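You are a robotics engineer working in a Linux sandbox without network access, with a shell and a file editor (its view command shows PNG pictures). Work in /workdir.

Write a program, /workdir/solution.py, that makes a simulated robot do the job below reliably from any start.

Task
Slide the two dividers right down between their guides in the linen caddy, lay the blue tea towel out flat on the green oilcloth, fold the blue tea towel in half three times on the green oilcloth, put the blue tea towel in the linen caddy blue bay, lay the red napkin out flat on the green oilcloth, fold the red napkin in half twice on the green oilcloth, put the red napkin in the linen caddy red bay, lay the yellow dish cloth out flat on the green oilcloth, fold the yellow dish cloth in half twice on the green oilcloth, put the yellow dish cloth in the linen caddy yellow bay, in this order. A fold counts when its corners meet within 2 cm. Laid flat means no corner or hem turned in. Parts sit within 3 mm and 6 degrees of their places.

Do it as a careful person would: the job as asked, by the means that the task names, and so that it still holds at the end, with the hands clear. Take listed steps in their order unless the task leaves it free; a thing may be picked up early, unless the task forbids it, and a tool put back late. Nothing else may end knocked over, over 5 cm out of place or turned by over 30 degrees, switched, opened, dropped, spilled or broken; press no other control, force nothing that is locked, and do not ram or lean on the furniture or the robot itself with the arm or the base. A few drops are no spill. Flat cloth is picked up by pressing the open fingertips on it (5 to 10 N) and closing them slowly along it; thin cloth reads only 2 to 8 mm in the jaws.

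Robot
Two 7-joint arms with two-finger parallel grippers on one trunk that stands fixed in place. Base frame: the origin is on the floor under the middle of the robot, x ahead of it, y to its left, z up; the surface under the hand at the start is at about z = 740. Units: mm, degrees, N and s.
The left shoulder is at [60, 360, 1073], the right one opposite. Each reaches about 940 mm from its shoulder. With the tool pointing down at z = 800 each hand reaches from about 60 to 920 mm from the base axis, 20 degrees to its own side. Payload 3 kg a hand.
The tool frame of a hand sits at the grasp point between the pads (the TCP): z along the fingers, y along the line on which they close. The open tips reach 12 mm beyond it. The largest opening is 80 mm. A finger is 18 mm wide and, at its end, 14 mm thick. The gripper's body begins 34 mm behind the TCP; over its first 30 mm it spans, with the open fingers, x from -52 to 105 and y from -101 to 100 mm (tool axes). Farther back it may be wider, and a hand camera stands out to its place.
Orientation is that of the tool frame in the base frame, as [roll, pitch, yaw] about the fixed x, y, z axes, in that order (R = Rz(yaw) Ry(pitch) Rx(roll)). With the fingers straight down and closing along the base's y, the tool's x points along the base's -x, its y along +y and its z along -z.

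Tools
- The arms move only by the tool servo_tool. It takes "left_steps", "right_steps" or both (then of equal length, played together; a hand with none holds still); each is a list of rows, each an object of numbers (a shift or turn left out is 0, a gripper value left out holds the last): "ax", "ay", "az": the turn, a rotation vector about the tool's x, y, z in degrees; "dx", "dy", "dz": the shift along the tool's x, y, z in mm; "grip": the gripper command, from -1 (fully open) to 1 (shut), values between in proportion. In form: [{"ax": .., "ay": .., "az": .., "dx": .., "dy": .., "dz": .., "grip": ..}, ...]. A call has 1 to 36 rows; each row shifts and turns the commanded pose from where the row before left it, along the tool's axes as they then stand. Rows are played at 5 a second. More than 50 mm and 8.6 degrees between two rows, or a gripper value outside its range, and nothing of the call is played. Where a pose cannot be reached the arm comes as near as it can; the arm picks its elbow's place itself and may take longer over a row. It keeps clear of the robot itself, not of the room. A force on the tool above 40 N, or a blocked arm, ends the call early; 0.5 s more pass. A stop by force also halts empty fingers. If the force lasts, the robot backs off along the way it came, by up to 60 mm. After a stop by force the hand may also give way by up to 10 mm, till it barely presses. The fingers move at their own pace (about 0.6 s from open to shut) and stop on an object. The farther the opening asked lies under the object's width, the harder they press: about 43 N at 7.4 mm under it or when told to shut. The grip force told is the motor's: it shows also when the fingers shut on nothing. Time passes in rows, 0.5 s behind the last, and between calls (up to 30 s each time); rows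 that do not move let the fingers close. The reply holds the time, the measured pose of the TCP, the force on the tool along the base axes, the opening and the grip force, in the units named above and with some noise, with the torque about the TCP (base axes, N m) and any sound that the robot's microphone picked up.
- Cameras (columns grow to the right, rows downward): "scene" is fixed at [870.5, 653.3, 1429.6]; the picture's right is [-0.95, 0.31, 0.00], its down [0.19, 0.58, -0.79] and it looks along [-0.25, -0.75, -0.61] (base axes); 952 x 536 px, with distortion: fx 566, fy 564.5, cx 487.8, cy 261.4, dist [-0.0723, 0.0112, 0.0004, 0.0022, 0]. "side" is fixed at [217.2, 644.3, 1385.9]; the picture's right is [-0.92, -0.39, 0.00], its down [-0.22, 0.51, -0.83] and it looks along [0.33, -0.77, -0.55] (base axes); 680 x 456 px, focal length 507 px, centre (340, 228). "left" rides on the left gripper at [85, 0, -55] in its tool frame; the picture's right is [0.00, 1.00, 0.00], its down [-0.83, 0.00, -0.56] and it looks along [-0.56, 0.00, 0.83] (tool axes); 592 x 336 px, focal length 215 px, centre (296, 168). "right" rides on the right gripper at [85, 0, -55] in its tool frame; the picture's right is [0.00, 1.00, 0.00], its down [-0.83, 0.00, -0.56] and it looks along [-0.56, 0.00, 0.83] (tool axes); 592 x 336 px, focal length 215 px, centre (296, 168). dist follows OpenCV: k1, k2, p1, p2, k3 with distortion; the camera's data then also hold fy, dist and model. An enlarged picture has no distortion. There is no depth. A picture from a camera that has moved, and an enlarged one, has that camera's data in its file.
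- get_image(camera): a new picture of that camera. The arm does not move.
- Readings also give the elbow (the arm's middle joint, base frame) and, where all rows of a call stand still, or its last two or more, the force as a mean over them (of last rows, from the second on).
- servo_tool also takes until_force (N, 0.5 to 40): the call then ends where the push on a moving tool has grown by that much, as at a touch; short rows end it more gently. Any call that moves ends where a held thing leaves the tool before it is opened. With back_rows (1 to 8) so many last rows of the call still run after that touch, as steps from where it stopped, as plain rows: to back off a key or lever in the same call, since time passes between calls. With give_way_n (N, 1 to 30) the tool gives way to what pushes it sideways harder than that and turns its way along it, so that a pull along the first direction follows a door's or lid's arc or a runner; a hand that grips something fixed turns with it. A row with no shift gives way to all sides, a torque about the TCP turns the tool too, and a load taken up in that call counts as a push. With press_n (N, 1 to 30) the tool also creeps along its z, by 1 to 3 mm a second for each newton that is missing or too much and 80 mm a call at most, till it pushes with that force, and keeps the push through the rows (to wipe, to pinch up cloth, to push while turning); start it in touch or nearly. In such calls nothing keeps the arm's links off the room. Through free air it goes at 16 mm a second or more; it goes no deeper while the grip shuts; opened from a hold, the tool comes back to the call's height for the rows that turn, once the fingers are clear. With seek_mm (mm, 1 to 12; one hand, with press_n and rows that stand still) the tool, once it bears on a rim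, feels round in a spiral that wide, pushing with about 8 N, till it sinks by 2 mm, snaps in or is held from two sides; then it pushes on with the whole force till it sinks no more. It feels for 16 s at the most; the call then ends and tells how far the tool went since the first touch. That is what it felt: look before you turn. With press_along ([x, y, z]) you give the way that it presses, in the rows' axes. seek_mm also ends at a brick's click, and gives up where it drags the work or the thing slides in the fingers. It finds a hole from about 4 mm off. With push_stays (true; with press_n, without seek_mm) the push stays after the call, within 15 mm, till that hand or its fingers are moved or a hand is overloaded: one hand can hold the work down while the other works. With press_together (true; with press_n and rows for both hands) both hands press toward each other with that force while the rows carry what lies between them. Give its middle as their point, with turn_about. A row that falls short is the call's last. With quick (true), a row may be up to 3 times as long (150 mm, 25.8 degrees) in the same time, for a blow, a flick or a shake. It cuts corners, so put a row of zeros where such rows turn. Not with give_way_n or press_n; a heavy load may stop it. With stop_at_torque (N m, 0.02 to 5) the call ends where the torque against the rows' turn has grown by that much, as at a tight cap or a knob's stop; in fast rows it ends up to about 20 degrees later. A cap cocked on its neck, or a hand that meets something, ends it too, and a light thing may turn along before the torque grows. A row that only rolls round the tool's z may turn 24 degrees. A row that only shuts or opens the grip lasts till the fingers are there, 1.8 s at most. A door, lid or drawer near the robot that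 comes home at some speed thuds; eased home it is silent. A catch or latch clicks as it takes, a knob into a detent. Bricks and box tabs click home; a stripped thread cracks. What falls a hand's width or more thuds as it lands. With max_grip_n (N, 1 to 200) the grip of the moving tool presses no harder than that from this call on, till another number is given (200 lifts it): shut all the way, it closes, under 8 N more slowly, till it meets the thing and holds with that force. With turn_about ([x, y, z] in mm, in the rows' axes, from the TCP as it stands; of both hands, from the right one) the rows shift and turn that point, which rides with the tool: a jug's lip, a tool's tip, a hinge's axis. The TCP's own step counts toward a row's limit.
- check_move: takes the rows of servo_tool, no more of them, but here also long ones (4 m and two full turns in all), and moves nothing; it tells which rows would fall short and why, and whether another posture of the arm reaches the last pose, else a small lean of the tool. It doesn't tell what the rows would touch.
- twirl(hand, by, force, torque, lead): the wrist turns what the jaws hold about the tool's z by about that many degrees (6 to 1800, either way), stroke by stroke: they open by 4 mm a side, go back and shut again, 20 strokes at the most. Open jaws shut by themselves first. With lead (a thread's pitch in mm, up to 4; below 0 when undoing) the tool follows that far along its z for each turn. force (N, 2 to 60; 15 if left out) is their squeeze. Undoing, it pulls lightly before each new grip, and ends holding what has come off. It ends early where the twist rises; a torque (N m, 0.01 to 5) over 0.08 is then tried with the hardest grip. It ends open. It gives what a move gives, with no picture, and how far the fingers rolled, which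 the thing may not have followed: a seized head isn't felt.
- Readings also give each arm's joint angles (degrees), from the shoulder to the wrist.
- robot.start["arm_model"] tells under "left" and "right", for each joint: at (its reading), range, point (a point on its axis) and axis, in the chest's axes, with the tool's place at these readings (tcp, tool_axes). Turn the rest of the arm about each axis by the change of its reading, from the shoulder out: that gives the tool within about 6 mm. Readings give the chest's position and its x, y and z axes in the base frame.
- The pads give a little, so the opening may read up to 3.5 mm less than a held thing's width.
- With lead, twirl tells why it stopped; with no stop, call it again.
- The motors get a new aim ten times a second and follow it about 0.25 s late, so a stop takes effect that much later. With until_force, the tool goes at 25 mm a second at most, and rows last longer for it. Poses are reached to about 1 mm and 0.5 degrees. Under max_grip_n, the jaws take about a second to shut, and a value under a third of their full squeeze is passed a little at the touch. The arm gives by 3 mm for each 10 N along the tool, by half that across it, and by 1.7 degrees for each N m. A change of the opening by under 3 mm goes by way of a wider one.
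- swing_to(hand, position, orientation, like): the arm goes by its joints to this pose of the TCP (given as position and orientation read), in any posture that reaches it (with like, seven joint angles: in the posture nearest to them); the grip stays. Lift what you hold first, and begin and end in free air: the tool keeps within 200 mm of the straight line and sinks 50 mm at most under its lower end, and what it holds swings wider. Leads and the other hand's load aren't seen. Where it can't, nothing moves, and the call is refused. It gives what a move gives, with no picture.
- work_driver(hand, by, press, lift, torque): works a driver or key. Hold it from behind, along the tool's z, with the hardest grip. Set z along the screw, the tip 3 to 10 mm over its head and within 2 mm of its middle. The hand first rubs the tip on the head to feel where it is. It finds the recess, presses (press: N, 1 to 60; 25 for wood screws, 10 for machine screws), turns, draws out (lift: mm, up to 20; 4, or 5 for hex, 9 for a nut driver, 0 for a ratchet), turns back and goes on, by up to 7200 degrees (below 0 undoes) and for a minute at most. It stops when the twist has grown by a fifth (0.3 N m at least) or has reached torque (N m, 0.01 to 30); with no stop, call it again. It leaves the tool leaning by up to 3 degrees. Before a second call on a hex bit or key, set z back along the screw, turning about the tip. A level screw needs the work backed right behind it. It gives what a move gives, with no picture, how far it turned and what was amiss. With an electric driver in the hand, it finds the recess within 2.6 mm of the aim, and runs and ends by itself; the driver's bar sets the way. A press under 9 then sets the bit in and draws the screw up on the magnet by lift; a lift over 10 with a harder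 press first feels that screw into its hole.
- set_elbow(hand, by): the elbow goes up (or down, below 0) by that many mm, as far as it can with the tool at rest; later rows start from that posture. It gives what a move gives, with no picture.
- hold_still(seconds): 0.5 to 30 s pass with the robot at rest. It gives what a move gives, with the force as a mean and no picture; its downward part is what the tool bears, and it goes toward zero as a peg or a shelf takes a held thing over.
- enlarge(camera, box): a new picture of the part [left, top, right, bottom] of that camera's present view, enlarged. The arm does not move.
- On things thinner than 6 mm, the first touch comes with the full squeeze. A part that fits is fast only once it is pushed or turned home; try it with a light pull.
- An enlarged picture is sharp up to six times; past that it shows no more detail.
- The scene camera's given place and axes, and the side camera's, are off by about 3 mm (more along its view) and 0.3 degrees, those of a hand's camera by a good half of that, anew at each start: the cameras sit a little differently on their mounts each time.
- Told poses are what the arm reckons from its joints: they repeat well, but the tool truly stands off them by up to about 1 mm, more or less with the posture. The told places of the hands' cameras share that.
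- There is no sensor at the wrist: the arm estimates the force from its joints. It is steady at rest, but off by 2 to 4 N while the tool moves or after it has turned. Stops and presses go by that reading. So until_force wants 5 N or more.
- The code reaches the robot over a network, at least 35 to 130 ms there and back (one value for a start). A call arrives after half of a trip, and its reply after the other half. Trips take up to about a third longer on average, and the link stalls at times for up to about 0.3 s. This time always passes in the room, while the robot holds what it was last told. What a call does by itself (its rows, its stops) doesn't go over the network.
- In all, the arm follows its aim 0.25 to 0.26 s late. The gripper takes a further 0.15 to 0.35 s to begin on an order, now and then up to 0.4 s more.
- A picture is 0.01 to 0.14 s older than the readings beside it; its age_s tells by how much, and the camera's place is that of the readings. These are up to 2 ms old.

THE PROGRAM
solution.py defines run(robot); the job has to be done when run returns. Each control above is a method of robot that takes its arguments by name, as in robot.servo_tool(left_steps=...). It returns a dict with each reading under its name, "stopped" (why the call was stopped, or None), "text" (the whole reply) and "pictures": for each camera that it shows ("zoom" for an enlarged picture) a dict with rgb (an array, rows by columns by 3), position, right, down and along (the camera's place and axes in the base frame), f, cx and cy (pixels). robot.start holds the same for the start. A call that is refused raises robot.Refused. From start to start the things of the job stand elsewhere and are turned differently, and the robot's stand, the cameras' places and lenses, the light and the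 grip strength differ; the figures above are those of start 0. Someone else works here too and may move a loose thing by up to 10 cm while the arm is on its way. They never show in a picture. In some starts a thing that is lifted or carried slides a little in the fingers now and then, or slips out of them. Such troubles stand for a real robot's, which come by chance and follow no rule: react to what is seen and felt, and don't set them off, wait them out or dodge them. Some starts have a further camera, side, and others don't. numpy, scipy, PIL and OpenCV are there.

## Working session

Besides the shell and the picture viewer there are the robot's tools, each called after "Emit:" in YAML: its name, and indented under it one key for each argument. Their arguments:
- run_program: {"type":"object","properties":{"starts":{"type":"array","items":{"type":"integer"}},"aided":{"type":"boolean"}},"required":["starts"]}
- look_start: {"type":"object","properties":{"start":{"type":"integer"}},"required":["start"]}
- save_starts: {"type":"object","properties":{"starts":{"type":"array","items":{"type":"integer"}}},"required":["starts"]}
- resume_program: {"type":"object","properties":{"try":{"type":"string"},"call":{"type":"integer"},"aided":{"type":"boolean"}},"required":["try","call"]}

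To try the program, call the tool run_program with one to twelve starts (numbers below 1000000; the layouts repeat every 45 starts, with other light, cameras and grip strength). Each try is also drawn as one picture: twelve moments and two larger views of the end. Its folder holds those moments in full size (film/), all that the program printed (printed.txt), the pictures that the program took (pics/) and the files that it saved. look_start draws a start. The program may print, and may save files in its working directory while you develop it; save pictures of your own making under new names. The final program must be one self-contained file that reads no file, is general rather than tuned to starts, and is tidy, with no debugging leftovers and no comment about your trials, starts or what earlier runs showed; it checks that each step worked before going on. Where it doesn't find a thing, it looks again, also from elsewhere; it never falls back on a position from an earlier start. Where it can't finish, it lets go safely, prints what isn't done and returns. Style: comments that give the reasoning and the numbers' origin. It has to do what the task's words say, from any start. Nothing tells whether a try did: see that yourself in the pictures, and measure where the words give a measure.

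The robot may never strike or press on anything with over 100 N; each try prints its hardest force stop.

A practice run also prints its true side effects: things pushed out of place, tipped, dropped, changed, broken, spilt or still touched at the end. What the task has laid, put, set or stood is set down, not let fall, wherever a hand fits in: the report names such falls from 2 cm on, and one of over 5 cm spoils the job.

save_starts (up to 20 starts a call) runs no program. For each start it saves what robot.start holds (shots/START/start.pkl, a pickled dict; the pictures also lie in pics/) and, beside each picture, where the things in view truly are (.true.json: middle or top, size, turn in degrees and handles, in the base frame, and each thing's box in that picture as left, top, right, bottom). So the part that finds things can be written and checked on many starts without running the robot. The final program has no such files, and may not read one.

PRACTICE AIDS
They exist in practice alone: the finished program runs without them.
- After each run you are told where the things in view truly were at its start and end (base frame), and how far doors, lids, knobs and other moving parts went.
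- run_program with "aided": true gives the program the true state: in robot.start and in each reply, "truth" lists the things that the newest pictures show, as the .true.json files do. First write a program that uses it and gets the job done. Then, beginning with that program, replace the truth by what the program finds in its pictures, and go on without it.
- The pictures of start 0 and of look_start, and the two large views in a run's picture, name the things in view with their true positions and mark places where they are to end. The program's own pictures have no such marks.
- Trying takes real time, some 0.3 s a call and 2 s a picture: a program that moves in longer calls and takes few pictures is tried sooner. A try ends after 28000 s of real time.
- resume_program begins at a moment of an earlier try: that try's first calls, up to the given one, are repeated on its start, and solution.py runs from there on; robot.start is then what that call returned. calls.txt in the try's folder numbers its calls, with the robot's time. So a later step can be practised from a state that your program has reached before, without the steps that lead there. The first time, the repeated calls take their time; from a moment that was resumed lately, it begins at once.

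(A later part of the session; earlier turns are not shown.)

```bash
cd /workdir && cat src/10_head.py src/20_arms.py
```

```text
import itertools
import math
from collections import namedtuple

import cv2
import numpy as np
from scipy import ndimage, optimize
from scipy.spatial.transform import Rotation

HANDS = ("left", "right")
OTHER = {"left": "right", "right": "left"}
SIDE = {"left": 1.0, "right": -1.0}         # the sign of y on each hand's own side
UP = np.array([0.0, 0.0, 1.0])

TABLE = 740.0                               # height of the table top, as given
TOUCH = TABLE + 12.0                        # height of the TCP with the finger tips on the table
FLOOR = TABLE + 6.0                         # of the caddy, and of the slots in the dividers' stand
GIVE = 0.3                                  # mm that an arm gives for each newton along the tool
LAYER = 2.0                                 # what one layer of cloth reads in the jaws


class Trouble(Exception):
    """A step did not go as planned; the caller tries again or gives up."""


def vec(*values):
    return np.array(values, float)


def unit(v):
    return v / max(np.linalg.norm(v), 1e-9)


def dist(a, b):
    return float(np.linalg.norm(np.asarray(a, float) - b))


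def heading(v):
    return math.degrees(math.atan2(v[1], v[0]))


def toward(angle):
    return vec(math.cos(math.radians(angle)), math.sin(math.radians(angle)))


def left_of(v):
    return vec(-v[1], v[0])


def turned(v, angle):
    cos, sin = toward(angle)
    return cos * v + sin * left_of(v)


def wrap(angle, about=0.0, period=360.0):
    return (angle - about + period / 2) % period - period / 2 + about


def at(xy, z):
    return vec(xy[0], xy[1], z)


def eased(share):
    return share * share * (3.0 - 2.0 * share)


def tilt(lean):
    """The rotation that swings downward fingers toward the level direction `lean` (degrees)."""
    return cv2.Rodrigues(np.radians([lean[1], -lean[0], 0.0]))[0]


class Stance:
    """A pose with the fingers down, in numbers that can be blended without losing whole turns.
    The jaws close across the heading `yaw`, and the hand's camera sits opposite to it."""

    def __init__(self, spot, yaw=0.0, lean=(0.0, 0.0)):
        self.spot, self.yaw, self.lean = np.asarray(spot, float), yaw, np.asarray(lean, float)
        cos, sin = toward(yaw)
        self.axes = tilt(self.lean) @ [[-cos, -sin, 0], [-sin, cos, 0], [0, 0, -1]]

    @staticmethod
    def of(spot, axes, about):
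        """The stance with these tool axes whose yaw is nearest to `about`."""
        lean = unit(axes[:2, 2]) * math.degrees(math.acos(min(1.0, -axes[2, 2])))
        return Stance(spot, wrap(heading(-tilt(lean).T @ axes[:, 0]), about), lean)

    @property
    def xy(self):
        return self.spot[:2]

    def carry(self, points):
        """Points of the tool frame in the base frame."""
        return self.spot + np.asarray(points) @ self.axes.T

    def moved(self, shift):
        return Stance(self.spot + np.r_[shift, 0.0][:3], self.yaw, self.lean)

    def drawn_back(self, distance):
        return self.moved(-distance * self.axes[:, 2])

    def level(self, z):
        return Stance(at(self.spot, z), self.yaw, self.lean)

    def blend(self, other, share):
        return Stance(self.spot + (other.spot - self.spot) * share,
                      self.yaw + (other.yaw - self.yaw) * share,
                      self.lean + (other.lean - self.lean) * share)

    def angle_to(self, other):
        return math.hypot(other.yaw - self.yaw, dist(other.lean, self.lean))


def each(stances, change):
    return {hand: change(stance) for hand, stance in stances.items()}


# ---------------------------------------------------------------------------------------------
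# The arms: what they can reach, what they would touch, and how they are moved
# ---------------------------------------------------------------------------------------------

SHOULDER = {"left": vec(60, 360, 1073), "right": vec(60, -360, 1073)}
# From robot.start["arm_model"]: the wrist's centre lies 207 mm behind the TCP and 88 mm off the
# tool's axis, and the elbow's range holds it between 201 and 719 mm from the shoulder.
WRIST_BACK, WRIST_OFF, FOLDED, STRETCHED = 207.0, 88.0, 220.0, 712.0
CAMERA_SEAT = vec(85, 0, -55)

# The hand as balls (x, y, z, radius in the tool frame) round the given outline of its body.
HAND_BALLS = np.array([[0, -68, -68, 38], [0, -24, -68, 38], [0, 24, -68, 38], [0, 68, -68, 38],
                       [82, 0, -60, 28], [45, 0, -85, 28], [-25, 0, -65, 31], [0, 0, -130, 56],
                       [-45, 40, -135, 42], [0, 0, -200, 58],
                       [0, 0, -255, 55], [0, 28, -12, 24], [0, -28, -12, 24]], float)
# The rim of the hand's underside, which begins 34 mm behind the TCP.
HAND_RIM = np.array([[x, y, -34] for x in (-32, 0, 32) for y in (-101, -50, 50, 101)]
                    + [[105, 22, -34], [105, -22, -34], [68, 0, -34], [-52, 0, -34]], float)


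def outward(hand, spot):
    return unit((spot[:2] - SHOULDER[hand][:2]))


def wrist_of(hand, stance):
    """Where the wrist's centre comes when it is swung toward the shoulder, as the arm holds it."""
    axis = stance.axes[:, 2]
    back = stance.spot - WRIST_BACK * axis
    home = SHOULDER[hand] - back
    return back + WRIST_OFF * unit(home - (home @ axis) * axis)


def span_of(hand, stance):
    return dist(wrist_of(hand, stance), SHOULDER[hand])


def roll_of(hand, stance):
    """The last joint's angle, roughly: 0 with the camera on the shoulder's side of the hand."""
    return SIDE[hand] * (stance.yaw - heading(outward(hand, stance.spot - WRIST_BACK * stance.axes[:, 2])))


def reaches(hand, stance, spare=0.0):
    """The last joint turns from -209 to 119 degrees; a swung elbow uses up some of that."""
    return FOLDED < span_of(hand, stance) < STRETCHED - spare and -170.0 < roll_of(hand, stance) < 100.0


def eased_reach(hand, stance, most=30.0):
    """The same place with the fingers leaning outward or inward as far as the arm needs it;
    a degree of lean moves the wrist by 3.6 mm."""
    lean = 0.0
    for _ in range(4):
        span = span_of(hand, Stance(stance.spot, stance.yaw, stance.lean + lean * outward(hand, stance.spot)))
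        lean = np.clip(lean + (span - np.clip(span, FOLDED + 25, STRETCHED - 12)) / 3.2, -most, most)
    return Stance(stance.spot, stance.yaw, stance.lean + lean * outward(hand, stance.spot))


def balls_of(hand, stance):
    """Hand, wrist and forearm as balls in the base frame."""
    wrist = wrist_of(hand, stance)
    inward = unit(SHOULDER[hand] - wrist)
    across = at(unit(-left_of(inward)), 0)
    forearm = unit(inward + 0.45 * UP)
    centres = [wrist, wrist + 75 * across, wrist - 30 * across, wrist + 100 * forearm + 55 * across,
               wrist + 100 * forearm, wrist + 200 * forearm]
    return np.vstack([stance.carry(HAND_BALLS[:, :3]), centres]), np.r_[HAND_BALLS[:, 3], 60, 52, 55, 45, 50, 62]


def room_between(stances):
    """The gap between the two arms."""
    (a, ra), (b, rb) = (balls_of(hand, stances[hand]) for hand in HANDS)
    return float((np.linalg.norm(a[:, None] - b[None], axis=2) - ra[:, None] - rb[None]).min())


class Arms:
    """Turns stances in the base frame into the rows of servo_tool and keeps the newest readings."""

    ROW = 0.2                               # seconds that a row lasts

    def __init__(self, robot):
        self.robot = robot
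        self.state = robot.start

    def call(self, tool, **arguments):
        try:
            reply = getattr(self.robot, tool)(**arguments)
        except self.robot.Refused as refusal:
            raise Trouble(f"{tool} was refused: {refusal}") from refusal
        if "left_position" in reply:
            self.state = reply
        dbg_call(self, tool, reply)                                                         #DBG
        return reply

    def stance(self, hand):
        spot = vec(*self.state[hand + "_position"])
        axes = Rotation.from_euler("xyz", self.state[hand + "_orientation"], degrees=True).as_matrix()
        return Stance.of(spot, axes, heading(outward(hand, spot)) + SIDE[hand] * self.state[hand + "_joint angles"][6])

    def stances(self, hands=HANDS):
        return {hand: self.stance(hand) for hand in hands}

    def gap(self, hand):
        return self.state[hand + "_finger_gap"]

    def loaded(self, hand):
        """The jaws squeeze, and something keeps them apart."""
        return self.state[hand + "_grasp_force"] > 5 and self.gap(hand) > 0.9

    def force(self, hand):                                                                  #DBG
        return vec(*self.state[hand + "_ft_force"])                                         #DBG

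    def play(self, tracks, gaps=None, **options):
        """Plays one stance a row for each hand; `gaps` holds one opening, or one for each row,
        for all hands or by hand. Returns why the call was stopped, or None."""
        count = len(next(iter(tracks.values())))
        gaps = gaps if isinstance(gaps, dict) else dict.fromkeys(tracks, gaps)
        last = self.stances(tracks)
        for first in range(0, count, 36):
            steps, quick = {}, False
            for hand, track in tracks.items():
                rows = steps[hand + "_steps"] = []
                for index in range(first, min(count, first + 36)):
                    back = last[hand].axes.T
                    shift = back @ (track[index].spot - last[hand].spot)
                    turn = Rotation.from_matrix(back @ track[index].axes).as_rotvec(degrees=True)
                    quick |= bool(np.linalg.norm(shift) > 49.5 or np.linalg.norm(turn) > 8.5)
                    rows.append(dict(zip(("dx", "dy", "dz", "ax", "ay", "az"), map(float, np.r_[shift, turn]))))
                    if gaps[hand] is not None:
                        rows[-1]["grip"] = float(1.0 - np.broadcast_to(gaps[hand], count)[index] / 40.0)
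                    last[hand] = track[index]
            reply = self.call("servo_tool", **steps, **options, **({"quick": True} if quick else {}))
            if reply["stopped"]:
                return reply["stopped"]
        return None

    def follow(self, tracks, gaps=None, **options):
        """As play, but refuses a way that brings the arms together, and minds a stop."""
        now = self.stances()
        room = min(room_between(now) - 2.0, 2.0)
        for stances in zip(*tracks.values()):
            if room_between({**now, **dict(zip(tracks, stances))}) < room:
                raise Trouble("the arms would meet")
        stopped = self.play(tracks, gaps, **options)
        if stopped:
            raise Trouble(stopped)
        if any(dist(self.stance(hand).spot, track[-1].spot) > 15 for hand, track in tracks.items()):
            say('SHORT', {h: (t[-1].spot, t[-1].yaw, t[-1].lean, self.stance(h).spot, self.state[h + '_joint angles']) for h, t in tracks.items()})   #DBG
            raise Trouble("an arm fell short")

    def route(self, legs):
        """Straight lines from the present stances; a leg is ({hand: stance}, speed)."""
        last = self.stances({hand for goal, _ in legs for hand in goal})
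        tracks = {hand: [] for hand in last}
        for goal, speed in legs:
            goal = {**last, **goal}
            seconds = max(max(dist(goal[hand].spot, last[hand].spot) / speed,
                              last[hand].angle_to(goal[hand]) / 75.0) for hand in last)
            count = max(1, math.ceil(seconds / self.ROW))
            for hand in last:
                tracks[hand] += [last[hand].blend(goal[hand], (row + 1) / count) for row in range(count)]
            last = goal
        return tracks

    def move(self, *goals, speed=500.0, gap=None):
        self.follow(self.route([(goal, speed) for goal in goals]), gap)

    def trace(self, curve, seconds, gaps=None):
        """Follows curve(0..1), which gives {hand: stance}, starting and ending gently."""
        now = self.stances()
        for count in range(max(2, round(seconds / self.ROW)), 60):
            stations = [curve(eased((row + 1) / count)) for row in range(count)]
            if all(dist(a[hand].spot, b[hand].spot) < 120 and a[hand].angle_to(b[hand]) < 17
                   for a, b in zip([now] + stations, stations) for hand in b):
                break
        self.follow({hand: [station[hand] for station in stations] for hand in stations[0]}, gaps)

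    def glide(self, goal, seconds):
        """A straight, gentle move, for hands that carry something."""
        start = self.stances(goal)
        self.trace(lambda share: {hand: start[hand].blend(goal[hand], share) for hand in goal}, seconds)

    def feel(self, hand, goal, force, speed=25.0):
        """Goes slowly toward a stance till something bears on the hand; returns how far it fell short."""
        self.play(self.route([({hand: goal}, speed)]), until_force=force)
        return dist(self.stance(hand).spot, goal.spot)

    def grip(self, hands, gaps, **options):
        """Works the jaws, one row for each opening, with the hands standing still."""
        return self.play({hand: [self.stance(hand)] * len(gaps) for hand in hands}, gaps, **options)

    def raise_elbow(self, hand):
        """Turns of the hand swing the elbow aside bit by bit, toward the wall or the other arm.
        With the third and fifth joints at zero it stands on top again."""
        joints = list(self.state[hand + "_joint angles"])
        if abs(joints[2]) > 14:
            stance = self.stance(hand)
            joints[0], joints[2], joints[4] = -SIDE[hand] * heading(outward(hand, stance.spot)), 0.0, 0.0
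            self.call("swing_to", hand=hand, position=list(map(float, stance.spot)), like=joints,
                      orientation=self.state[hand + "_orientation"])
            say('elbow', hand, self.state[hand + '_joint angles'])                           #DBG
```

```bash
cd /workdir && cat src/30_vision.py src/40_shape.py
```

```text
# ---------------------------------------------------------------------------------------------
# Pictures, and plans of the table made from them
# ---------------------------------------------------------------------------------------------

BLACK = np.float32([24, 22, 28])            # the cameras' raised black level, taken off before ratios


class Picture:
    """One picture with its camera; maps between pixels and the base frame."""

    def __init__(self, data, on_hand=True):
        self.rgb = data.get("rgb")
        self.position = np.asarray(data["position"], float)
        self.axes = np.array([data["right"], data["down"], data["along"]], float)
        self.focal = vec(data["f"], data.get("fy", data["f"]))
        self.centre = vec(data["cx"], data["cy"])
        self.distortion = data.get("dist")
        self.on_hand = on_hand

    def slopes(self, points):
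        local = (np.asarray(points) - self.position) @ self.axes.T
        return local[..., :2] / np.maximum(local[..., 2:], 1e-3)

    def pixels(self, points):
        slopes = self.slopes(points)
        if self.distortion is not None:
            k1, k2, p1, p2, k3 = self.distortion
            x, y = np.moveaxis(np.clip(slopes, -1.5, 1.5), -1, 0)
            r = x * x + y * y
            gain = 1 + r * (k1 + r * (k2 + r * k3))
            slopes = np.stack([x * gain + 2 * p1 * x * y + p2 * (r + 2 * x * x),
                               y * gain + 2 * p2 * x * y + p1 * (r + 2 * y * y)], -1)
        return slopes * self.focal + self.centre

    def on_level(self, pixels, z):
        """The places at that height which these pixels of an undistorted picture show."""
        rays = np.c_[(pixels - self.centre) / self.focal, np.ones(len(pixels))] @ self.axes
        return self.position[:2] + rays[:, :2] * (z - self.position[2]) / np.minimum(rays[:, 2:], -0.05)

    def silhouette(self, corners):
        """The pixels that a convex body with these corners covers."""
        outline = cv2.convexHull(np.int32(np.clip(self.pixels(corners) - 0.5, -1e4, 1e4) * 16))
        return cv2.fillConvexPoly(np.zeros(self.rgb.shape[:2], np.uint8), outline, 1, shift=4) > 0

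    def sample(self, points):
        """The colours at a 2-D array of points, and which of them are in view."""
        spots = np.clip(self.pixels(points) - 0.5, -1e4, 1e4).astype(np.float32)
        height, width = self.rgb.shape[:2]
        seen = (spots >= 1).all(-1) & (spots <= (width - 2, height - 2)).all(-1)
        if self.on_hand:
            # The open fingers stand in the lower part of a hand's picture, on both sides.
            across, below = np.moveaxis(self.slopes(points), -1, 0)
            seen &= (below < 0.25) | (np.abs(across) < 0.33)
        colours = cv2.remap(self.rgb.astype(np.float32), spots, None, cv2.INTER_LINEAR,
                            borderMode=cv2.BORDER_REPLICATE)
        return colours, seen


def block(middle, half, yaw=0.0, pitch=0.0, roll=0.0):
    """The corners of a box."""
    corners = np.array(list(itertools.product((-1, 1), repeat=3))) * half
    return middle + Rotation.from_euler("ZYX", (yaw, pitch, roll), degrees=True).apply(corners)


def hand_camera(stance):
    """The camera of a hand that stands so, by its given seat, without a picture."""
    right, down, along = np.array([[0, 1, 0], [-0.829, 0, -0.559], [-0.559, 0, 0.829]]) @ stance.axes.T
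    return Picture(dict(position=stance.carry(CAMERA_SEAT), right=right, down=down, along=along,
                        f=215.0, cx=296.0, cy=168.0))


def viewpoint(xy, height, yaw=0.0, pitch=23.0):
    """The stance that puts a hand's camera so high over a place. At a pitch of 23 degrees the
    picture's part that is free of the fingers reaches equally far ahead and behind."""
    stance = Stance(at(xy, TABLE + height), yaw, -pitch * toward(yaw))
    return stance.moved(-stance.axes @ CAMERA_SEAT)


class Grid:
    """A raster over the table: rows run along x, columns along y."""

    def __init__(self, centre, half, cell=1.0):
        self.cell = cell
        self.origin = np.asarray(centre[:2], float) - half
        self.shape = tuple(int(round(2 * h / cell)) + 1 for h in half)
        self.xy = self.origin + cell * np.moveaxis(np.indices(self.shape), 0, -1)

    def points(self, z):
        return np.dstack([self.xy, np.full(self.shape, float(z))])

    def corners(self, z):
        return self.points(z)[[0, 0, -1, -1], [0, -1, -1, 0]]

    def cells(self, xy):
        return (np.asarray(xy) - self.origin) / self.cell

    def read(self, raster, xy):
        index = np.moveaxis(self.cells(xy), -1, 0)
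        return ndimage.map_coordinates(raster, index.reshape(2, -1), order=1, mode="nearest",
                                       output=float).reshape(index.shape[1:])

    def outline(self, mask):
        """The longest outer contour of a mask, anticlockwise seen from above."""
        contours, _ = cv2.findContours(mask.astype(np.uint8), cv2.RETR_EXTERNAL, cv2.CHAIN_APPROX_NONE)
        ring = self.origin + self.cell * max(contours, key=cv2.contourArea)[:, 0, ::-1]
        return ring if cv2.contourArea(ring.astype(np.float32), True) > 0 else ring[::-1]


def tint(colours):
    """log(red / green) and log(blue / green): these hold under shadow and exposure."""
    logs = np.log(np.maximum(colours - BLACK, 4.0))
    return logs[..., [0, 2]] - logs[..., 1:2]


def disc(radius):
    return cv2.getStructuringElement(cv2.MORPH_ELLIPSE, (2 * radius + 1, 2 * radius + 1))


def opened(mask, radius):
    return cv2.morphologyEx(mask.astype(np.uint8), cv2.MORPH_OPEN, disc(radius)) > 0


def closed(mask, radius):
    return cv2.morphologyEx(mask.astype(np.uint8), cv2.MORPH_CLOSE, disc(radius)) > 0


def grown(mask, radius):
    return cv2.dilate(mask.astype(np.uint8), disc(radius)) > 0


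def largest(mask):
    """The largest connected part of a mask, with its holes filled."""
    labels, count = ndimage.label(mask)
    if count == 0:
        return mask
    return ndimage.binary_fill_holes(labels == 1 + np.argmax(np.bincount(labels.ravel())[1:]))


# ---------------------------------------------------------------------------------------------
# What the outline of a cloth tells
# ---------------------------------------------------------------------------------------------

# ways: the directions of its two edges, away from it; runs: how far each stays straight;
# blunt: how far the outline stays behind the point where those edges would meet.
Vertex = namedtuple("Vertex", "xy angle ways runs blunt index")


def evenly(ring):
    """A closed outline, lightly smoothed, with a point at every millimetre."""
    ring = ndimage.gaussian_filter1d(ring, 1.2, axis=0, mode="wrap")
    ring = np.vstack([ring, ring[:1]])
    way = np.r_[0, np.cumsum(np.linalg.norm(np.diff(ring, axis=0), axis=1))]
    steps = np.arange(0, way[-1], 1.0)
    return np.stack([np.interp(steps, way, ring[:, 0]), np.interp(steps, way, ring[:, 1])], -1)


def line_through(points):
    """The middle of the points and their direction, from the first toward the last."""
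    middle = points.mean(0)
    way = np.linalg.svd(points - middle, full_matrices=False)[2][0]
    return middle, way * np.sign(way @ (points[-1] - points[0]) + 1e-9)


def straight_run(points):
    """How many of the points keep close to their chord; a hem waves by 2 to 3 mm."""
    for count in range(16, len(points), 4):
        chord = unit(points[count] - points[0])
        if np.abs((points[:count] - points[0]) @ left_of(chord)).max() > 2.5 + 0.012 * count:
            return count - 4
    return len(points)


def vertices_of(ring):
    """The convex corners of an anticlockwise outline."""
    ahead, behind = np.roll(ring, -16, 0) - ring, ring - np.roll(ring, 16, 0)
    turn = wrap(np.degrees(np.arctan2(*ahead.T[::-1]) - np.arctan2(*behind.T[::-1])))
    found = []
    for index in np.flatnonzero((turn > 28) & (turn == ndimage.maximum_filter1d(turn, 33, mode="wrap"))):
        lines, runs = [], []
        for sense in (1, -1):
            points = ring[(index + sense * np.arange(6, min(520, len(ring) // 2))) % len(ring)]
            run = straight_run(points)
            lines.append(line_through(points[:int(np.clip(run - 6, 12, 70))]))
            runs.append(run + 3)
        (p, u), (q, v) = lines
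        angle = math.degrees(math.acos(np.clip(u @ v, -1, 1)))
        meet = p + u * ((q - p) @ left_of(v)) / (u @ left_of(v)) if 25 < angle < 165 else ring[index]
        blunt = np.linalg.norm(ring[np.arange(index - 12, index + 13) % len(ring)] - meet, axis=1).min()
        found.append(Vertex(meet if blunt < 6 else ring[index], angle, (u, v), runs, blunt, index))
    return found


def inward(vertex):
    """The bisector, into the cloth; the first edge runs anticlockwise, with the cloth on its left."""
    return toward(heading(vertex.ways[0]) + vertex.angle / 2)


def squareness(vertex):
    """From 0 to 1: how much this looks like one of the cloth's own corners, lying free."""
    return float(np.clip(1.6 - abs(vertex.angle - 90) / 9, 0, 1) * np.clip(2.0 - vertex.blunt / 4, 0, 1)
                 * np.clip((min(vertex.runs) - 12) / 36, 0, 1))


# A place to pinch: a point of the outline, the way from it into the cloth, by how many degrees
# the jaws may close off that way, how far in the outer finger's face is set, and their opening.
Hold = namedtuple("Hold", "xy inward slack tail jaws")
JAWS = 44.0                                 # a narrower pinch misses, a wider one leaves a longer crease
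TAIL = 12.0                                 # nearly all of the outer finger's tip is on the cloth
# Two places to spread a cloth by; hem: the length of the side whose ends they are, if they are.
Pair = namedtuple("Pair", "worth holds hem")


def tip_hold(vertex):
    return Hold(vertex.xy, inward(vertex), 60, TAIL, JAWS)


def hem_hold(ring, vertex, edge, way, along=13.0):
    """Across an edge that leaves a vertex by `way`; a whole finger's width lies on the cloth."""
    point = ring[np.linalg.norm(ring - vertex.xy - way * along, axis=1).argmin()]
    return Hold(point, left_of(way) * (1, -1)[edge], 20, TAIL, JAWS)


def pairs_of(ring, vertices, cloth, last_holds):
    """The pairs worth trying. Hung from two neighbouring corners, a cloth falls open. Hung from a
    corner and any other point, it lies folded once, along a line through that corner, and one of
    that corner's hems then shows in full in the outline, with a right angle at its other end.
    So the best bet is a straight edge as long as a side that ends in a right angle. The edge
    between the last holds is a fold, and what trailed farthest behind them is a corner."""
    behind = {v.index: 0.0 for v in vertices}
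    if len(last_holds) == 2:
        depths = [abs((v.xy - last_holds[0]) @ left_of(unit(last_holds[1] - last_holds[0]))) for v in vertices]
        behind = {v.index: depth / max(max(depths), 100.0) for v, depth in zip(vertices, depths)}
    pairs = []
    for u, v in itertools.permutations(vertices, 2):
        length, way = dist(u.xy, v.xy), unit(v.xy - u.xy)
        if length < 170:
            continue
        stretch = ring[np.arange(u.index + 30, u.index + max((v.index - u.index) % len(ring) - 30, 31)) % len(ring)]
        straight = np.clip(2.0 - np.abs((stretch - u.xy) @ left_of(way)).max() / (8 + 0.03 * length), 0, 1)
        side = cloth.width if length < 1.05 * cloth.width else cloth.length
        square = sorted([squareness(u) * (u.ways[0] @ way > 0.95), squareness(v) * (v.ways[1] @ way < -0.95)])
        trailing = max(behind[u.index], behind[v.index])
        stale = len(last_holds) == 2 and trailing < 0.3
        if straight > 0 and length < 1.05 * side and not stale:
            whole = length > 0.84 * side
            sure = min(1.0, 0.2 + 0.55 * square[1] + 0.15 * square[0] + 0.4 * trailing ** 2) * straight
            gain = (1.0 if whole else 0.85 * length / side) * (1.0 if side == cloth.length else 0.8)
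            holds = [hem_hold(ring, end, edge, sense * way) if end.angle > 72 and whole else tip_hold(end)
                     for edge, (end, sense) in enumerate(((u, 1), (v, -1)))]
            pairs.append(Pair(0.3 + 0.7 * sure * gain, holds, side if whole else None))
        if u.index < v.index:
            # Held by opposite corners, a square lies doubled with no corner free to take.
            doubles = cloth.length == cloth.width and length > 1.25 * cloth.width
            worth = 0.2 + 0.08 * (squareness(u) + squareness(v)) + 0.2 * length / cloth.length + 0.1 * trailing
            pairs.append(Pair(worth - 0.2 * doubles - 0.3 * stale, [tip_hold(u), tip_hold(v)], None))
    for u, v in itertools.permutations(vertices, 2):
        for edge in (0, 1):
            if squareness(u) > 0.4 and u.runs[edge] > 85 and dist(u.xy, v.xy) > 1.15 * cloth.width:
                pairs.append(Pair(0.48 + 0.05 * squareness(v), [hem_hold(ring, u, edge, u.ways[edge], 70), tip_hold(v)], None))
    return pairs


class Frame:
    """The four straight sides that an outline would have without its dents. Corner k lies
    between the sides k - 1 and k; side 0 is the far one, then come left, near and right."""

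    def __init__(self, ring):
        centre, size, angle = cv2.minAreaRect(ring.astype(np.float32))
        self.ring = ring
        self.normals, self.offsets = [], []
        for side in range(4):
            normal = toward(wrap(angle, 0, 90) + 90 * side)
            depth, along = ((ring - centre) @ np.array([normal, left_of(normal)]).T).T
            chosen = (depth > 0.5 * depth.max()) & (np.abs(along) < 0.8 * along.max())
            slope, offset = 0.0, depth.max()
            for slack in (12, 6, 3, 3):
                if chosen.sum() > 12:
                    slope, offset = np.polyfit(along[chosen], depth[chosen], 1)
                chosen &= depth > offset + slope * along - slack
            self.normals.append(unit(normal - slope * left_of(normal)))
            self.offsets.append(self.normals[-1] @ (centre + offset * normal))
        self.corners = np.array([np.linalg.solve([self.normals[k - 1], self.normals[k]],
                                                 [self.offsets[k - 1], self.offsets[k]]) for k in range(4)])
        self.centre = self.corners.mean(0)
        self.lengths = np.linalg.norm(np.roll(self.corners, -1, 0) - self.corners, axis=1)

    def missing(self, points):
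        """How far the outline stays inside these points of the frame."""
        contour = self.ring.astype(np.float32)
        return np.array([max(0.0, -cv2.pointPolygonTest(contour, tuple(map(float, p)), True)) for p in points])

    def along(self, side, shares):
        first, second = self.corners[side], self.corners[(side + 1) % 4]
        return first + np.outer(shares, second - first)

    def dent(self, side):
        """The deepest dent in a side, away from its corners, and where it is."""
        points = self.along(side, np.linspace(0.15, 0.85, 15))
        depths = self.missing(points)
        return depths.max(), points[depths.argmax()]

    @property
    def skew(self):
        return abs(dist(*self.corners[::2]) - dist(*self.corners[1::2]))
```

```bash
cd /workdir && cat src/50_bench.py
```

```text
# ---------------------------------------------------------------------------------------------
# The table: where the oilcloth and the cloths are, and where the hands may go
# ---------------------------------------------------------------------------------------------

# Sizes as the cloths measure in a picture when they lie flat.
Cloth = namedtuple("Cloth", "name colour length width folds")
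CLOTHS = (Cloth("blue tea towel", "blue", 414.0, 294.0, 3),
          Cloth("red napkin", "red", 291.0, 291.0, 2),
          Cloth("yellow dish cloth", "yellow", 255.0, 255.0, 2))

# A bay by its painted floor: the middle, the direction of the caddy's length, and its size that way.
Bay = namedtuple("Bay", "centre way length")
PAINT_HALF, STRIP, RIM = 86.2, 18.0, 15.0   # half a paint's width; bare wood between paints and round them
# Where an upright divider stands, or is to stand; it runs along `yaw`.
Plate = namedtuple("Plate", "xy yaw")


def in_bay(bay, xy, margin=0.0):
    offsets = np.abs((xy - bay.centre) @ np.array([bay.way, left_of(bay.way)]).T)
    return (offsets < vec(bay.length / 2, PAINT_HALF) + margin).all(-1)


def green(tints):
    """Only the oilcloth has less red and less blue than green, in any light."""
    return (tints[..., 0] < -0.08) & (tints[..., 1] < -0.05)


def dyed(tints, on_green):
    """Which cloth each cell shows, by its tint against the oilcloth's. Wood reads about
    (0.42, 0), so on the bare table red and yellow have to stand out further."""
    red, blue = np.moveaxis(tints, -1, 0)
    return {"blue": (blue > 0.18) & (red < 0.36),
            "red": (red > np.where(on_green, 0.45, 0.7)) & (blue > -0.05),
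            "yellow": (red > 0.2) & (red < 0.62) & (blue < np.where(on_green, 0.05, -0.15))}


def painted(tints):
    """Which bay's floor each cell shows. The caddy's wood reads about (0.55, -0.3), and the yellow
    paint (0.45, -0.58)."""
    red, blue = np.moveaxis(tints, -1, 0)
    return {**dyed(tints, False), "yellow": (red > 0.25) & (blue < -0.87 * red)}


class Sight:
    """One cloth as it lies: its outline, where other cloths are, and how far each place is from
    anything else."""

    def __init__(self, grid, mask, others, barred):
        self.grid, self.mask, self.others = grid, mask, grid.xy[others]
        self.area = float(mask.sum()) * grid.cell ** 2
        self.ring = evenly(grid.outline(mask))
        self.vertices = vertices_of(self.ring)
        self.clearance = ndimage.distance_transform_edt(~(others | barred)) * grid.cell

    def room(self, points):
        return self.grid.read(self.clearance, np.atleast_2d(points)).min()


class Bench:
    CRUISE = TOUCH + 100.0                  # the hand's underside clears everything on the table
    HIGH_EDGE = TABLE + 58.0                # the dividers stand 52 mm over the table

    def __init__(self, robot):
        self.arms = Arms(robot)
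        self.middle = self.half = None      # of the oilcloth
        self.table_edge = None              # the x at which the table begins
        self.bays = {}                      # by colour
        self.stand = None                   # the middle of the dividers' stand
        self.white = {}                     # the oilcloth's tint in each hand's camera

    def zoom(self, hand, points):
        """A picture from a hand's camera, enlarged to the part that holds these points, if any."""
        if points is None:
            return Picture(self.arms.call("get_image", camera=hand)["pictures"][hand])
        pixels = hand_camera(self.arms.stance(hand)).pixels(points)
        box = np.r_[np.clip(pixels.min(0), 0, (560, 316)), np.clip(pixels.max(0), (32, 20), (592, 336))]
        reply = self.arms.call("enlarge", camera=hand, box=[int(edge) for edge in box])
        return Picture(reply["pictures"]["zoom"])

    def find_oilcloth(self):
        """Looks from high over the middle of the arms' reach, then again from over what it found."""
        guesses = [vec(520, 0), vec(520, -180), vec(660, 0), vec(400, 0), vec(520, 180)]
        for _ in range(8):
            guess = guesses.pop(0)
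            self.arms.move({hand: eased_reach(hand, viewpoint(guess + (0, SIDE[hand] * 190), 490))
                            for hand in HANDS}, gap=80)
            grid = Grid(guess, (330, 460), 1.5)
            pictures = {hand: self.zoom(hand, grid.corners(TABLE)) for hand in HANDS}
            tints, mask = {}, np.zeros(grid.shape, bool)
            for hand, picture in pictures.items():
                colours, seen = picture.sample(grid.points(TABLE))
                tints[hand] = tint(cv2.GaussianBlur(colours, (0, 0), 1.0))
                tints[hand][~seen] = 0.0
                mask |= green(tints[hand])
            mask = opened(mask, 3)
            if mask.sum() * grid.cell ** 2 > 4e4:
                low, high = np.percentile(grid.xy[mask & largest(mask)], (0.5, 99.5), axis=0)
                middle, half = (low + high) / 2, (high - low) / 2 + 1.5
                if abs(middle[0] - guess[0]) < 25 and abs(middle[1] - guess[1]) < 120:
                    self.middle, self.half = middle, half
                    self.white = {hand: np.median(t[mask & green(t)], axis=0) for hand, t in tints.items()}
                    # The table begins where the colour changes most in front of the oilcloth.
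                    front = Grid(middle - (half[0] + 22, 0), (16, 180))
                    profile = np.median(pictures["right"].sample(front.points(TABLE))[0], axis=1)
                    self.table_edge = front.xy[np.abs(np.gradient(profile, axis=0)).sum(1).argmax(), 0, 0]
                    return
                guesses.insert(0, middle)
            if not guesses:
                break
        raise Trouble("the oilcloth was not found")

    def find_bays(self, colours=("blue", "yellow", "red")):
        """Finds empty bays by their paint, from above."""
        beside = self.middle - (0, self.half[1] + 120)
        guesses = [beside + shift for shift in ((60, 0), (60, 70), (-40, 0), (170, 0))]
        if self.bays:
            guesses.insert(0, np.mean([self.bays[colour].centre for colour in colours], axis=0))
        for _ in range(8):
            guess = guesses.pop(0)
            self.arms.move({"right": eased_reach("right", viewpoint(guess, 300, 90))})
            self.arms.raise_elbow("right")
            grid = Grid(guess, (340, 150))
            picture = self.zoom("right", grid.corners(FLOOR))
            snap('k', picture.rgb)                                                          #DBG
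            samples, seen = picture.sample(grid.points(FLOOR))
            masks = painted(tint(cv2.GaussianBlur(samples, (0, 0), 1.0)) - self.white["right"])
            seen &= (np.abs(grid.xy - self.middle) > self.half).any(-1) & (grid.xy[..., 0] > self.table_edge)
            found, sound = {}, 0
            for colour in colours:
                mask = largest(opened(masks[colour] & seen, 8))
                if mask.sum() > 3000:
                    centre, size, angle = cv2.minAreaRect(grid.xy[mask].astype(np.float32))
                    way = toward(wrap(angle, 0, 90))
                    length, width = (np.ptp(grid.xy[mask] @ axis) for axis in (way, left_of(way)))
                    found[colour] = Bay(vec(*centre), way, length)
                    sound += abs(width - 2 * PAINT_HALF) < 12 and mask.sum() > 0.6 * length * width
                    say('bay', colour, vec(*centre), round(heading(way), 2), round(length, 1), round(width, 1), round(mask.sum() / length / width, 2))   #DBG
            if found:
                middle = np.mean([bay.centre for bay in found.values()], axis=0)
                if sound == len(colours) and dist(middle, guess) < 50:
                    if len(colours) == 1:
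                        shift = middle - self.bays[colours[0]].centre
                        self.bays = each(self.bays, lambda bay: bay._replace(centre=bay.centre + shift))
                    self.bays.update(found)
                    return
                if dist(middle, guess) > 20:
                    guesses.insert(0, middle)
            if not guesses:
                break
        raise Trouble("the caddy was not found")

    def slots(self):
        """The dividers' places, between the bays, the nearer one first."""
        bays = sorted(self.bays.values(), key=lambda bay: bay.centre[0])
        way = unit(bays[-1].centre - bays[0].centre)
        return [Plate((a.centre + b.centre + way * (a.length - b.length) / 2) / 2, heading(way) + 90)
                for a, b in zip(bays, bays[1:])]

    def in_caddy(self, xy, margin=0.0):
        return np.any([in_bay(bay, xy, RIM + margin) for bay in self.bays.values()], axis=0)

    @property
    def caddy_edge(self):
        """The y at which the caddy begins."""
        return max(bay.centre[1] + abs(bay.way[1]) * bay.length / 2 for bay in self.bays.values()) + PAINT_HALF + RIM + 1

    def lookout(self, hand):
        """Where a hand waits, with all of the oilcloth in its camera's view."""
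        return eased_reach(hand, viewpoint(self.middle + (0, SIDE[hand] * 190), 450))

    def aside(self, hand):
        """Where a hand leaves the whole oilcloth to the other; the right one has a wall beside it."""
        return viewpoint(self.middle + (-30, 380 if hand == "left" else -320), 480)

    def withdraw(self):
        """Both hands rise, open and go to their lookouts; if they hinder each other, they part first."""
        for attempt in range(4):
            now = self.arms.stances()
            apart = unit(now["left"].xy - now["right"].xy) * 25.0 * attempt
            legs = [{hand: eased_reach(hand, stance.moved(SIDE[hand] * apart).level(max(stance.spot[2], self.CRUISE)))
                     for hand, stance in now.items()}]
            goal = {hand: self.lookout(hand) for hand in HANDS}
            if attempt:
                legs += [{hand: goal[hand]} for hand in (HANDS if attempt % 2 else HANDS[::-1])]
            if all(dist(now[hand].spot, goal[hand].spot) < 5 and self.arms.gap(hand) > 75 for hand in HANDS):
                break
            try:
                tracks = self.arms.route([(leg, 550.0) for leg in legs + [goal]])
                low = [any(track[row].spot[2] < self.CRUISE - 1 for track in tracks.values())
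                       for row in range(len(tracks["left"]))]
                self.arms.follow(tracks, np.where(low, max(map(self.arms.gap, HANDS)), 80).clip(0, 80))
                break
            except Trouble as trouble:
                say('WITHDRAW', trouble)                                                    #DBG
                if attempt == 3:
                    raise trouble
        for hand in HANDS:
            self.arms.raise_elbow(hand)

    def see(self, cloth, hands=HANDS, centre=None, height=TABLE + 2.0):
        """The cloth as these hands' cameras see it from where they are, or None. What stands up
        from the table is seen displaced, each camera its own way; only what all see is kept."""
        grid = Grid(self.middle if centre is None else centre, (250, 290))
        offset = grid.xy - self.middle
        on_green = (np.abs(offset) < self.half - 3).all(-1)
        # The table ends 15 mm before the oilcloth; the stand's corners lie 67 mm from its middle.
        barred = (grid.xy[..., 1] < self.caddy_edge) | (offset[..., 0] < -self.half[0] - 22)
        near_stand = np.linalg.norm(grid.xy - self.stand, axis=-1) < 67
        mine, others = ~barred, np.zeros(grid.shape, bool)
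        plans = []                                                                          #DBG
        for hand in hands:
            colours, seen = self.zoom(hand, grid.corners(TABLE)).sample(grid.points(height))
            plans.append(colours.clip(0, 255).astype(np.uint8))                             #DBG
            masks = dyed(tint(cv2.GaussianBlur(colours, (0, 0), 0.8)) - self.white[hand], on_green & ~near_stand)
            mine &= closed(opened(masks.pop(cloth.colour) & seen & ~barred, 1), 2)
            for mask in masks.values():
                others |= opened(mask & seen, 3)
        mine = largest(mine)
        if mine.sum() < 0.06 * cloth.length * cloth.width:
            return None
        sight = Sight(grid, mine, others & ~(grown(mine, 6) | barred | near_stand), barred | near_stand)
        dbg_sight(self, cloth, sight, plans)                                                #DBG
        return sight

    def look(self, cloth):
        self.withdraw()
        return self.see(cloth)

    def astray_in_caddy(self, cloth):
        """Where the cloth shows in and round the caddy, apart from its own bay, whose paint has its colour."""
        bay = self.bays[cloth.colour]
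        self.arms.move({"right": eased_reach("right", viewpoint(bay.centre + (0, 10), 340, 90))}, gap=80)
        self.arms.raise_elbow("right")
        grid = Grid(bay.centre + (0, 20), (230, 150))
        picture = self.zoom("right", grid.corners(FLOOR + 40))
        snap('b', picture.rgb)                                                              #DBG
        colours, seen = picture.sample(grid.points(FLOOR + 40))
        seen &= (grid.xy[..., 0] > self.table_edge + 25) & ~in_bay(bay, grid.xy, 6)
        return grid, opened(painted(tint(cv2.GaussianBlur(colours, (0, 0), 1.0)) - self.white["right"])[cloth.colour] & seen, 4)

    def floor_under(self, points):
        """How low the body of a hand may come at these points."""
        over_caddy = (points[:, 1] < self.caddy_edge + 8) & (points[:, 0] > self.table_edge + 20)
        return np.where(over_caddy, self.HIGH_EDGE, TABLE + 18)

    def fits(self, hand, stance):
        """In reach, with the hand's body clear of the table and of the caddy."""
        rim = stance.carry(HAND_RIM)
        return reaches(hand, stance) and (rim[:, 2] > self.floor_under(rim)).all()
```

```bash
cd /workdir && cat src/55_pinch.py
```

```text
# ---------------------------------------------------------------------------------------------
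# Taking hold of cloth, and letting go of it
# ---------------------------------------------------------------------------------------------

# stance: with the open tips just over the cloth; jaws: their opening; sense: +1 or -1 for the
# side, across the yaw, of the finger that is on the cloth's inner side.
Grasp = namedtuple("Grasp", "stance jaws sense cost")


def inner_way(stance, sense):
    return sense * left_of(toward(stance.yaw))


def skimming(stance, gap, clearance):
    """The stance at the height where its lowest finger tip clears the table by so much."""
    tips = stance.carry([[x, y, 12] for x in (-7, 7) for y in (-gap / 2 - 11, gap / 2 + 11)])
    return stance.moved(UP * (TABLE + clearance - tips[:, 2].min()))


class Pincher:
    """A pinch draws the cloth between the finger tips up into a loop. Cloth keeps a sharp crease,
    so the loop is undone as it was made, by pressing the tips down and opening them."""

    def __init__(self, bench):
        self.bench, self.arms = bench, bench.arms

    def grasps(self, hand, hold, sight, thickness=LAYER):
        """The ways in which a hand can pinch a hold, the easiest first."""
        easy = heading(outward(hand, hold.xy)) - SIDE[hand] * 35
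        found = []
        for off in (0, 20, -20, 40, -40, 60, -60):
            way = turned(hold.inward, off)
            centre = hold.xy + hold.inward * (hold.tail + hold.jaws / 2)
            if abs(off) > hold.slack or sight.room(centre + np.outer((-1, 0, 1), way * (hold.jaws / 2 + 7))) < 13:
                continue
            for sense in (1, -1):
                yaw = wrap(heading(way) - 90 * sense, easy)
                for pitch in (0, 10, -10, 20, -20):
                    stance = skimming(Stance(at(centre, TOUCH), yaw, pitch * toward(yaw)), hold.jaws, thickness)
                    if self.bench.fits(hand, stance) and self.bench.fits(hand, stance.moved(way * hold.jaws / 2)):
                        found.append(Grasp(stance, hold.jaws, sense, abs(off) / 25 + abs(yaw - easy) / 90 + abs(pitch) / 12))
                        break
        return sorted(found, key=lambda grasp: grasp.cost)

    def bear_down(self, touching, gap, press):
        """Presses at these stances, and leaves the hands' aim there. The arms give like springs,
        so their lag behind the aim tells the force; the joints' own estimate of it, and with that
        the tool's press mode, is erratic where a forearm stands upright."""
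        aims = each(touching, lambda stance: stance.moved(-UP * GIVE * press))
        stopped = self.arms.play({hand: [aim] * 2 for hand, aim in aims.items()}, gap)
        now = self.arms.stances(aims)
        lacking = {hand: GIVE * press - (0.0 if stopped else now[hand].spot[2] - aims[hand].spot[2]) for hand in aims}
        say('bear', [f'z{now[h].spot[2] - 752:.1f} lack{lacking[h]:.1f} f{self.arms.force(h)[2]}' for h in aims])   #DBG
        if max(map(abs, lacking.values())) > 0.3 * GIVE * press:
            self.arms.play({hand: [now[hand].moved(-UP * lacking[hand])] for hand in aims}, gap)

    def work_jaws(self, senses, start, gaps, draw=0.0):
        """Changes the opening from `start` through `gaps` while pressing. The hands shift so that
        the inner fingers stand still, or else go outward by `draw` in all; if those moved inward,
        two hands would pull the cloth out of each other's jaws."""
        now = self.arms.stances(senses)
        shifts = (start - np.array(gaps)) / 2 - np.linspace(0, draw, len(gaps))
        return self.arms.play({hand: [now[hand].moved(inner_way(now[hand], sense) * shift) for shift in shifts]
                               for hand, sense in senses.items()}, gaps)

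    def close(self, grasps, jaws, press):
        """Closes slowly at first, while the cloth begins to buckle."""
        self.bear_down(each(grasps, lambda grasp: grasp.stance), jaws, press)
        stopped = self.work_jaws(each(grasps, lambda grasp: grasp.sense), jaws,
                                 jaws * vec(0.92, 0.84, 0.76, 0.68, 0.59, 0.5, 0.39, 0.25, 0, 0))
        if stopped:
            self.arms.grip(grasps, [0, 0])
        say('pinch', jaws, [f"{h[0]} z{self.arms.stance(h).spot[2] - 752:.1f} g{self.arms.gap(h)} f{self.arms.force(h)[2]}" for h in grasps])   #DBG

    def undo(self, grasps, jaws, draw=10.0):
        """Eases the jaws, presses and opens them, which draws the loops out flat, and rises."""
        self.bear_down(each(self.arms.stances(grasps), lambda stance: skimming(stance, 8, LAYER)), 8, 9)
        self.work_jaws(each(grasps, lambda grasp: grasp.sense), 8, np.interp(range(7 + int(draw / 10)), (-1, 5), (8, jaws)), draw)
        self.arms.move(each(self.arms.stances(grasps), lambda stance: stance.moved(UP * 25)), speed=120, gap=jaws)

    def stroke(self, hand, start, stance, sense, reach, thickness=LAYER):
        """One finger pins the cloth behind `start`. The other, which a lean of 3.5 degrees keeps just
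        clear of it, opens outward by `reach` and lays down what stands up or is turned in."""
        inner = inner_way(stance, sense)
        shut = skimming(Stance(at(start + 14 * inner, TOUCH), stance.yaw, stance.lean - 3.5 * inner), 0, thickness)
        over = {hand: eased_reach(hand, shut.level(self.bench.CRUISE - 30)), OTHER[hand]: self.bench.aside(OTHER[hand])}
        self.arms.follow(self.arms.route([(over, 550), ({hand: shut.moved(UP * 25)}, 300), ({hand: shut.moved(UP * 3)}, 100)]), 0)
        self.bear_down({hand: shut}, 0, 6)
        self.work_jaws({hand: sense}, 0, np.r_[np.linspace(0, reach, int(reach / 7) + 2)[1:], reach, reach])
        self.arms.move({hand: eased_reach(hand, self.arms.stance(hand).moved(UP * 60))}, speed=250)

    def holding(self, hand):
        return self.arms.loaded(hand) and self.arms.gap(hand) < 40

    def make_room(self, cloth, sight):
        """If another cloth reaches into the room that this one and the fingers need, the shut left
        fingers press on its tip and slide it off to the left. Tells whether that was needed."""
        limit = self.bench.middle[1] + cloth.length / 2 + 26
        others = sight.others[(sight.others[:, 1] < limit) & (np.abs(sight.others[:, 0] - self.bench.middle[0]) < self.bench.half[0] - 20)]
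        if len(others) < 60:
            return False
        tip = others[others[:, 1] < others[:, 1].min() + 24].mean(0)
        tip = others[np.linalg.norm(others - tip, axis=1).argmin()]
        stance = Stance(at(tip, TOUCH), -90)
        dbg_draw({'left': stance}, 'shove')                                                 #DBG
        self.arms.move({"left": stance.level(self.bench.CRUISE)}, {"left": stance.moved(UP * 25)}, gap=0)
        self.arms.feel("left", stance.moved(-UP * 3), 5)
        pressing = self.arms.stance("left").moved(-UP * 1.0)
        self.arms.move({"left": pressing.moved(vec(0, limit + 45 - tip[1]))}, speed=120)
        return True

    def approach(self, grasps, jaws):
        """The last stretch slants outward, so that a hem that stands up is laid out and not in."""
        low = each(grasps, lambda grasp: grasp.stance.moved(UP * 4))
        near = each(grasps, lambda grasp: grasp.stance.moved(at(inner_way(grasp.stance, grasp.sense) * 10, 26)))
        over = {hand: eased_reach(hand, stance.level(self.bench.CRUISE)) for hand, stance in near.items()}
        self.arms.follow(self.arms.route([(over, 550), (near, 350), (low, 80)]), jaws)

    def pinch(self, grasps, press=10):
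        """Takes hold, and returns the opening that it began with. Shut on nothing, the jaws read
        0; at 6 mm or more, the cloth stands edgewise between them and will not bear a pull."""
        jaws = max(grasp.jaws for grasp in grasps.values())
        self.approach(grasps, jaws)
        self.close(grasps, jaws, press)
        first = [self.arms.gap(h) for h in grasps]                                          #DBG
        jammed = [hand for hand in grasps if self.arms.gap(hand) > 6]
        if jammed:
            self.arms.follow({hand: [self.arms.stance(hand).moved(UP * 5)] * 4 for hand in jammed})
        second = [self.arms.gap(h) for h in grasps]                                         #DBG
        again = {hand: grasp._replace(stance=grasp.stance.moved(inner_way(grasp.stance, grasp.sense) * 6))
                 for hand, grasp in grasps.items() if not self.holding(hand)}
        if again:
            self.arms.move(each(self.arms.stances(again), lambda stance: stance.moved(UP * 25)), speed=150)
            self.arms.follow(self.arms.route([(each(again, lambda grasp: grasp.stance.moved(UP * rise)), 120)
                                              for rise in (25, 25, 25, 4)]), jaws + 10)
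            self.close(again, jaws + 10, press + 2)
        rec('pinch', jaws=jaws, first=first, second=second, last=[self.arms.gap(h) for h in grasps])   #DBG
        if not all(map(self.holding, grasps)):
            raise Trouble("the pinch missed")
        return jaws

    def let_go(self):
        """Ends a move that went wrong: what is still held is lowered onto the oilcloth first."""
        for hand in HANDS:
            stance = self.arms.stance(hand)
            if self.holding(hand) and stance.spot[2] > TOUCH + 30:
                try:
                    if self.holding(OTHER[hand]):
                        self.arms.grip([OTHER[hand]], [44])
                    self.arms.move({OTHER[hand]: self.bench.aside(OTHER[hand])}, speed=300)
                    goal = self.bench.middle + (0, SIDE[hand] * 40)
                    over = eased_reach(hand, Stance(at(goal, max(stance.spot[2], TOUCH + 200)), -SIDE[hand] * 30))
                    self.arms.move({hand: over}, {hand: eased_reach(hand, Stance(at(goal, TOUCH + 40), over.yaw))}, speed=250)
                except Trouble as trouble:
                    say('LETGO', trouble)                                                   #DBG
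                    continue
        self.arms.grip(HANDS, [44])

    # ----- both hands side by side

    def abreast(self, yaws, x, z, width, lean=0.0):
        """Both hands side by side over the oilcloth, their cameras outward. Next to the caddy
        the right hand leans, which lifts its camera over the rim."""
        stances = {}
        for hand in HANDS:
            # Right of the oilcloth is the caddy; on its left the other cloths may reach onto it.
            y = self.bench.middle[1] - 8 + SIDE[hand] * width / 2
            aslant = -12.0 * np.clip((self.bench.caddy_edge + 135 - y) / 15, 0, 1)
            stances[hand] = Stance(vec(x, y, z), yaws[hand], (lean, aslant))
            if span_of(hand, stances[hand]) > STRETCHED - 12:
                stances[hand] = eased_reach(hand, stances[hand])
        return stances

    def leaning_back(self, place, least):
        """Near the robot the fingers have to lean back, and the hands' bodies then hang lower.
        place(degrees) gives the stances; they are raised as far as the table and the caddy ask."""
        spare = np.interp(place(0)["right"].spot[2], (TOUCH + 40, TOUCH + 150), (10, 60))
        back = next((back for back in range(least, 44, 3) if span_of("right", place(back)["right"]) > FOLDED + spare), 44)
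        rim = np.vstack([stance.carry(HAND_RIM) for stance in place(back).values()])
        rise = max(0.0, (self.bench.floor_under(rim) - rim[:, 2]).max())
        return each(place(back), lambda stance: stance.moved(UP * rise))

    def over_edge(self, place, top, skim, hanging, least):
        """The legs that lower a hanging hem behind the table's near edge and draw it over that:
        set down from above, a curled corner would be tucked under, but so it arrives level and is
        stroked open. place(x, z, degrees) gives the stances."""
        return [(self.leaning_back(lambda back: place(self.bench.table_edge + x, z, back), least), 220)
                for x, z in ((-28, top), (-28, top - 55), (20, max(skim + 10, top - 130)),
                             (max(70, hanging / 2), skim), (hanging + 17, skim))]

    @staticmethod
    def wheeled(start, goal, share):
        """Between two places of both hands, turning about their middle so that they keep apart."""
        stances = {hand: start[hand].blend(goal[hand], share) for hand in HANDS}
        old, new = (ends["left"].xy - ends["right"].xy for ends in (start, goal))
        line = toward(heading(old) + wrap(heading(new) - heading(old)) * share)
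        line *= np.interp(share, (0, 1), (np.linalg.norm(old), np.linalg.norm(new)))
        middle = (stances["left"].xy + stances["right"].xy) / 2
        return {hand: eased_reach(hand, stance.moved(middle + SIDE[hand] * line / 2 - stance.xy))
                for hand, stance in stances.items()}
```

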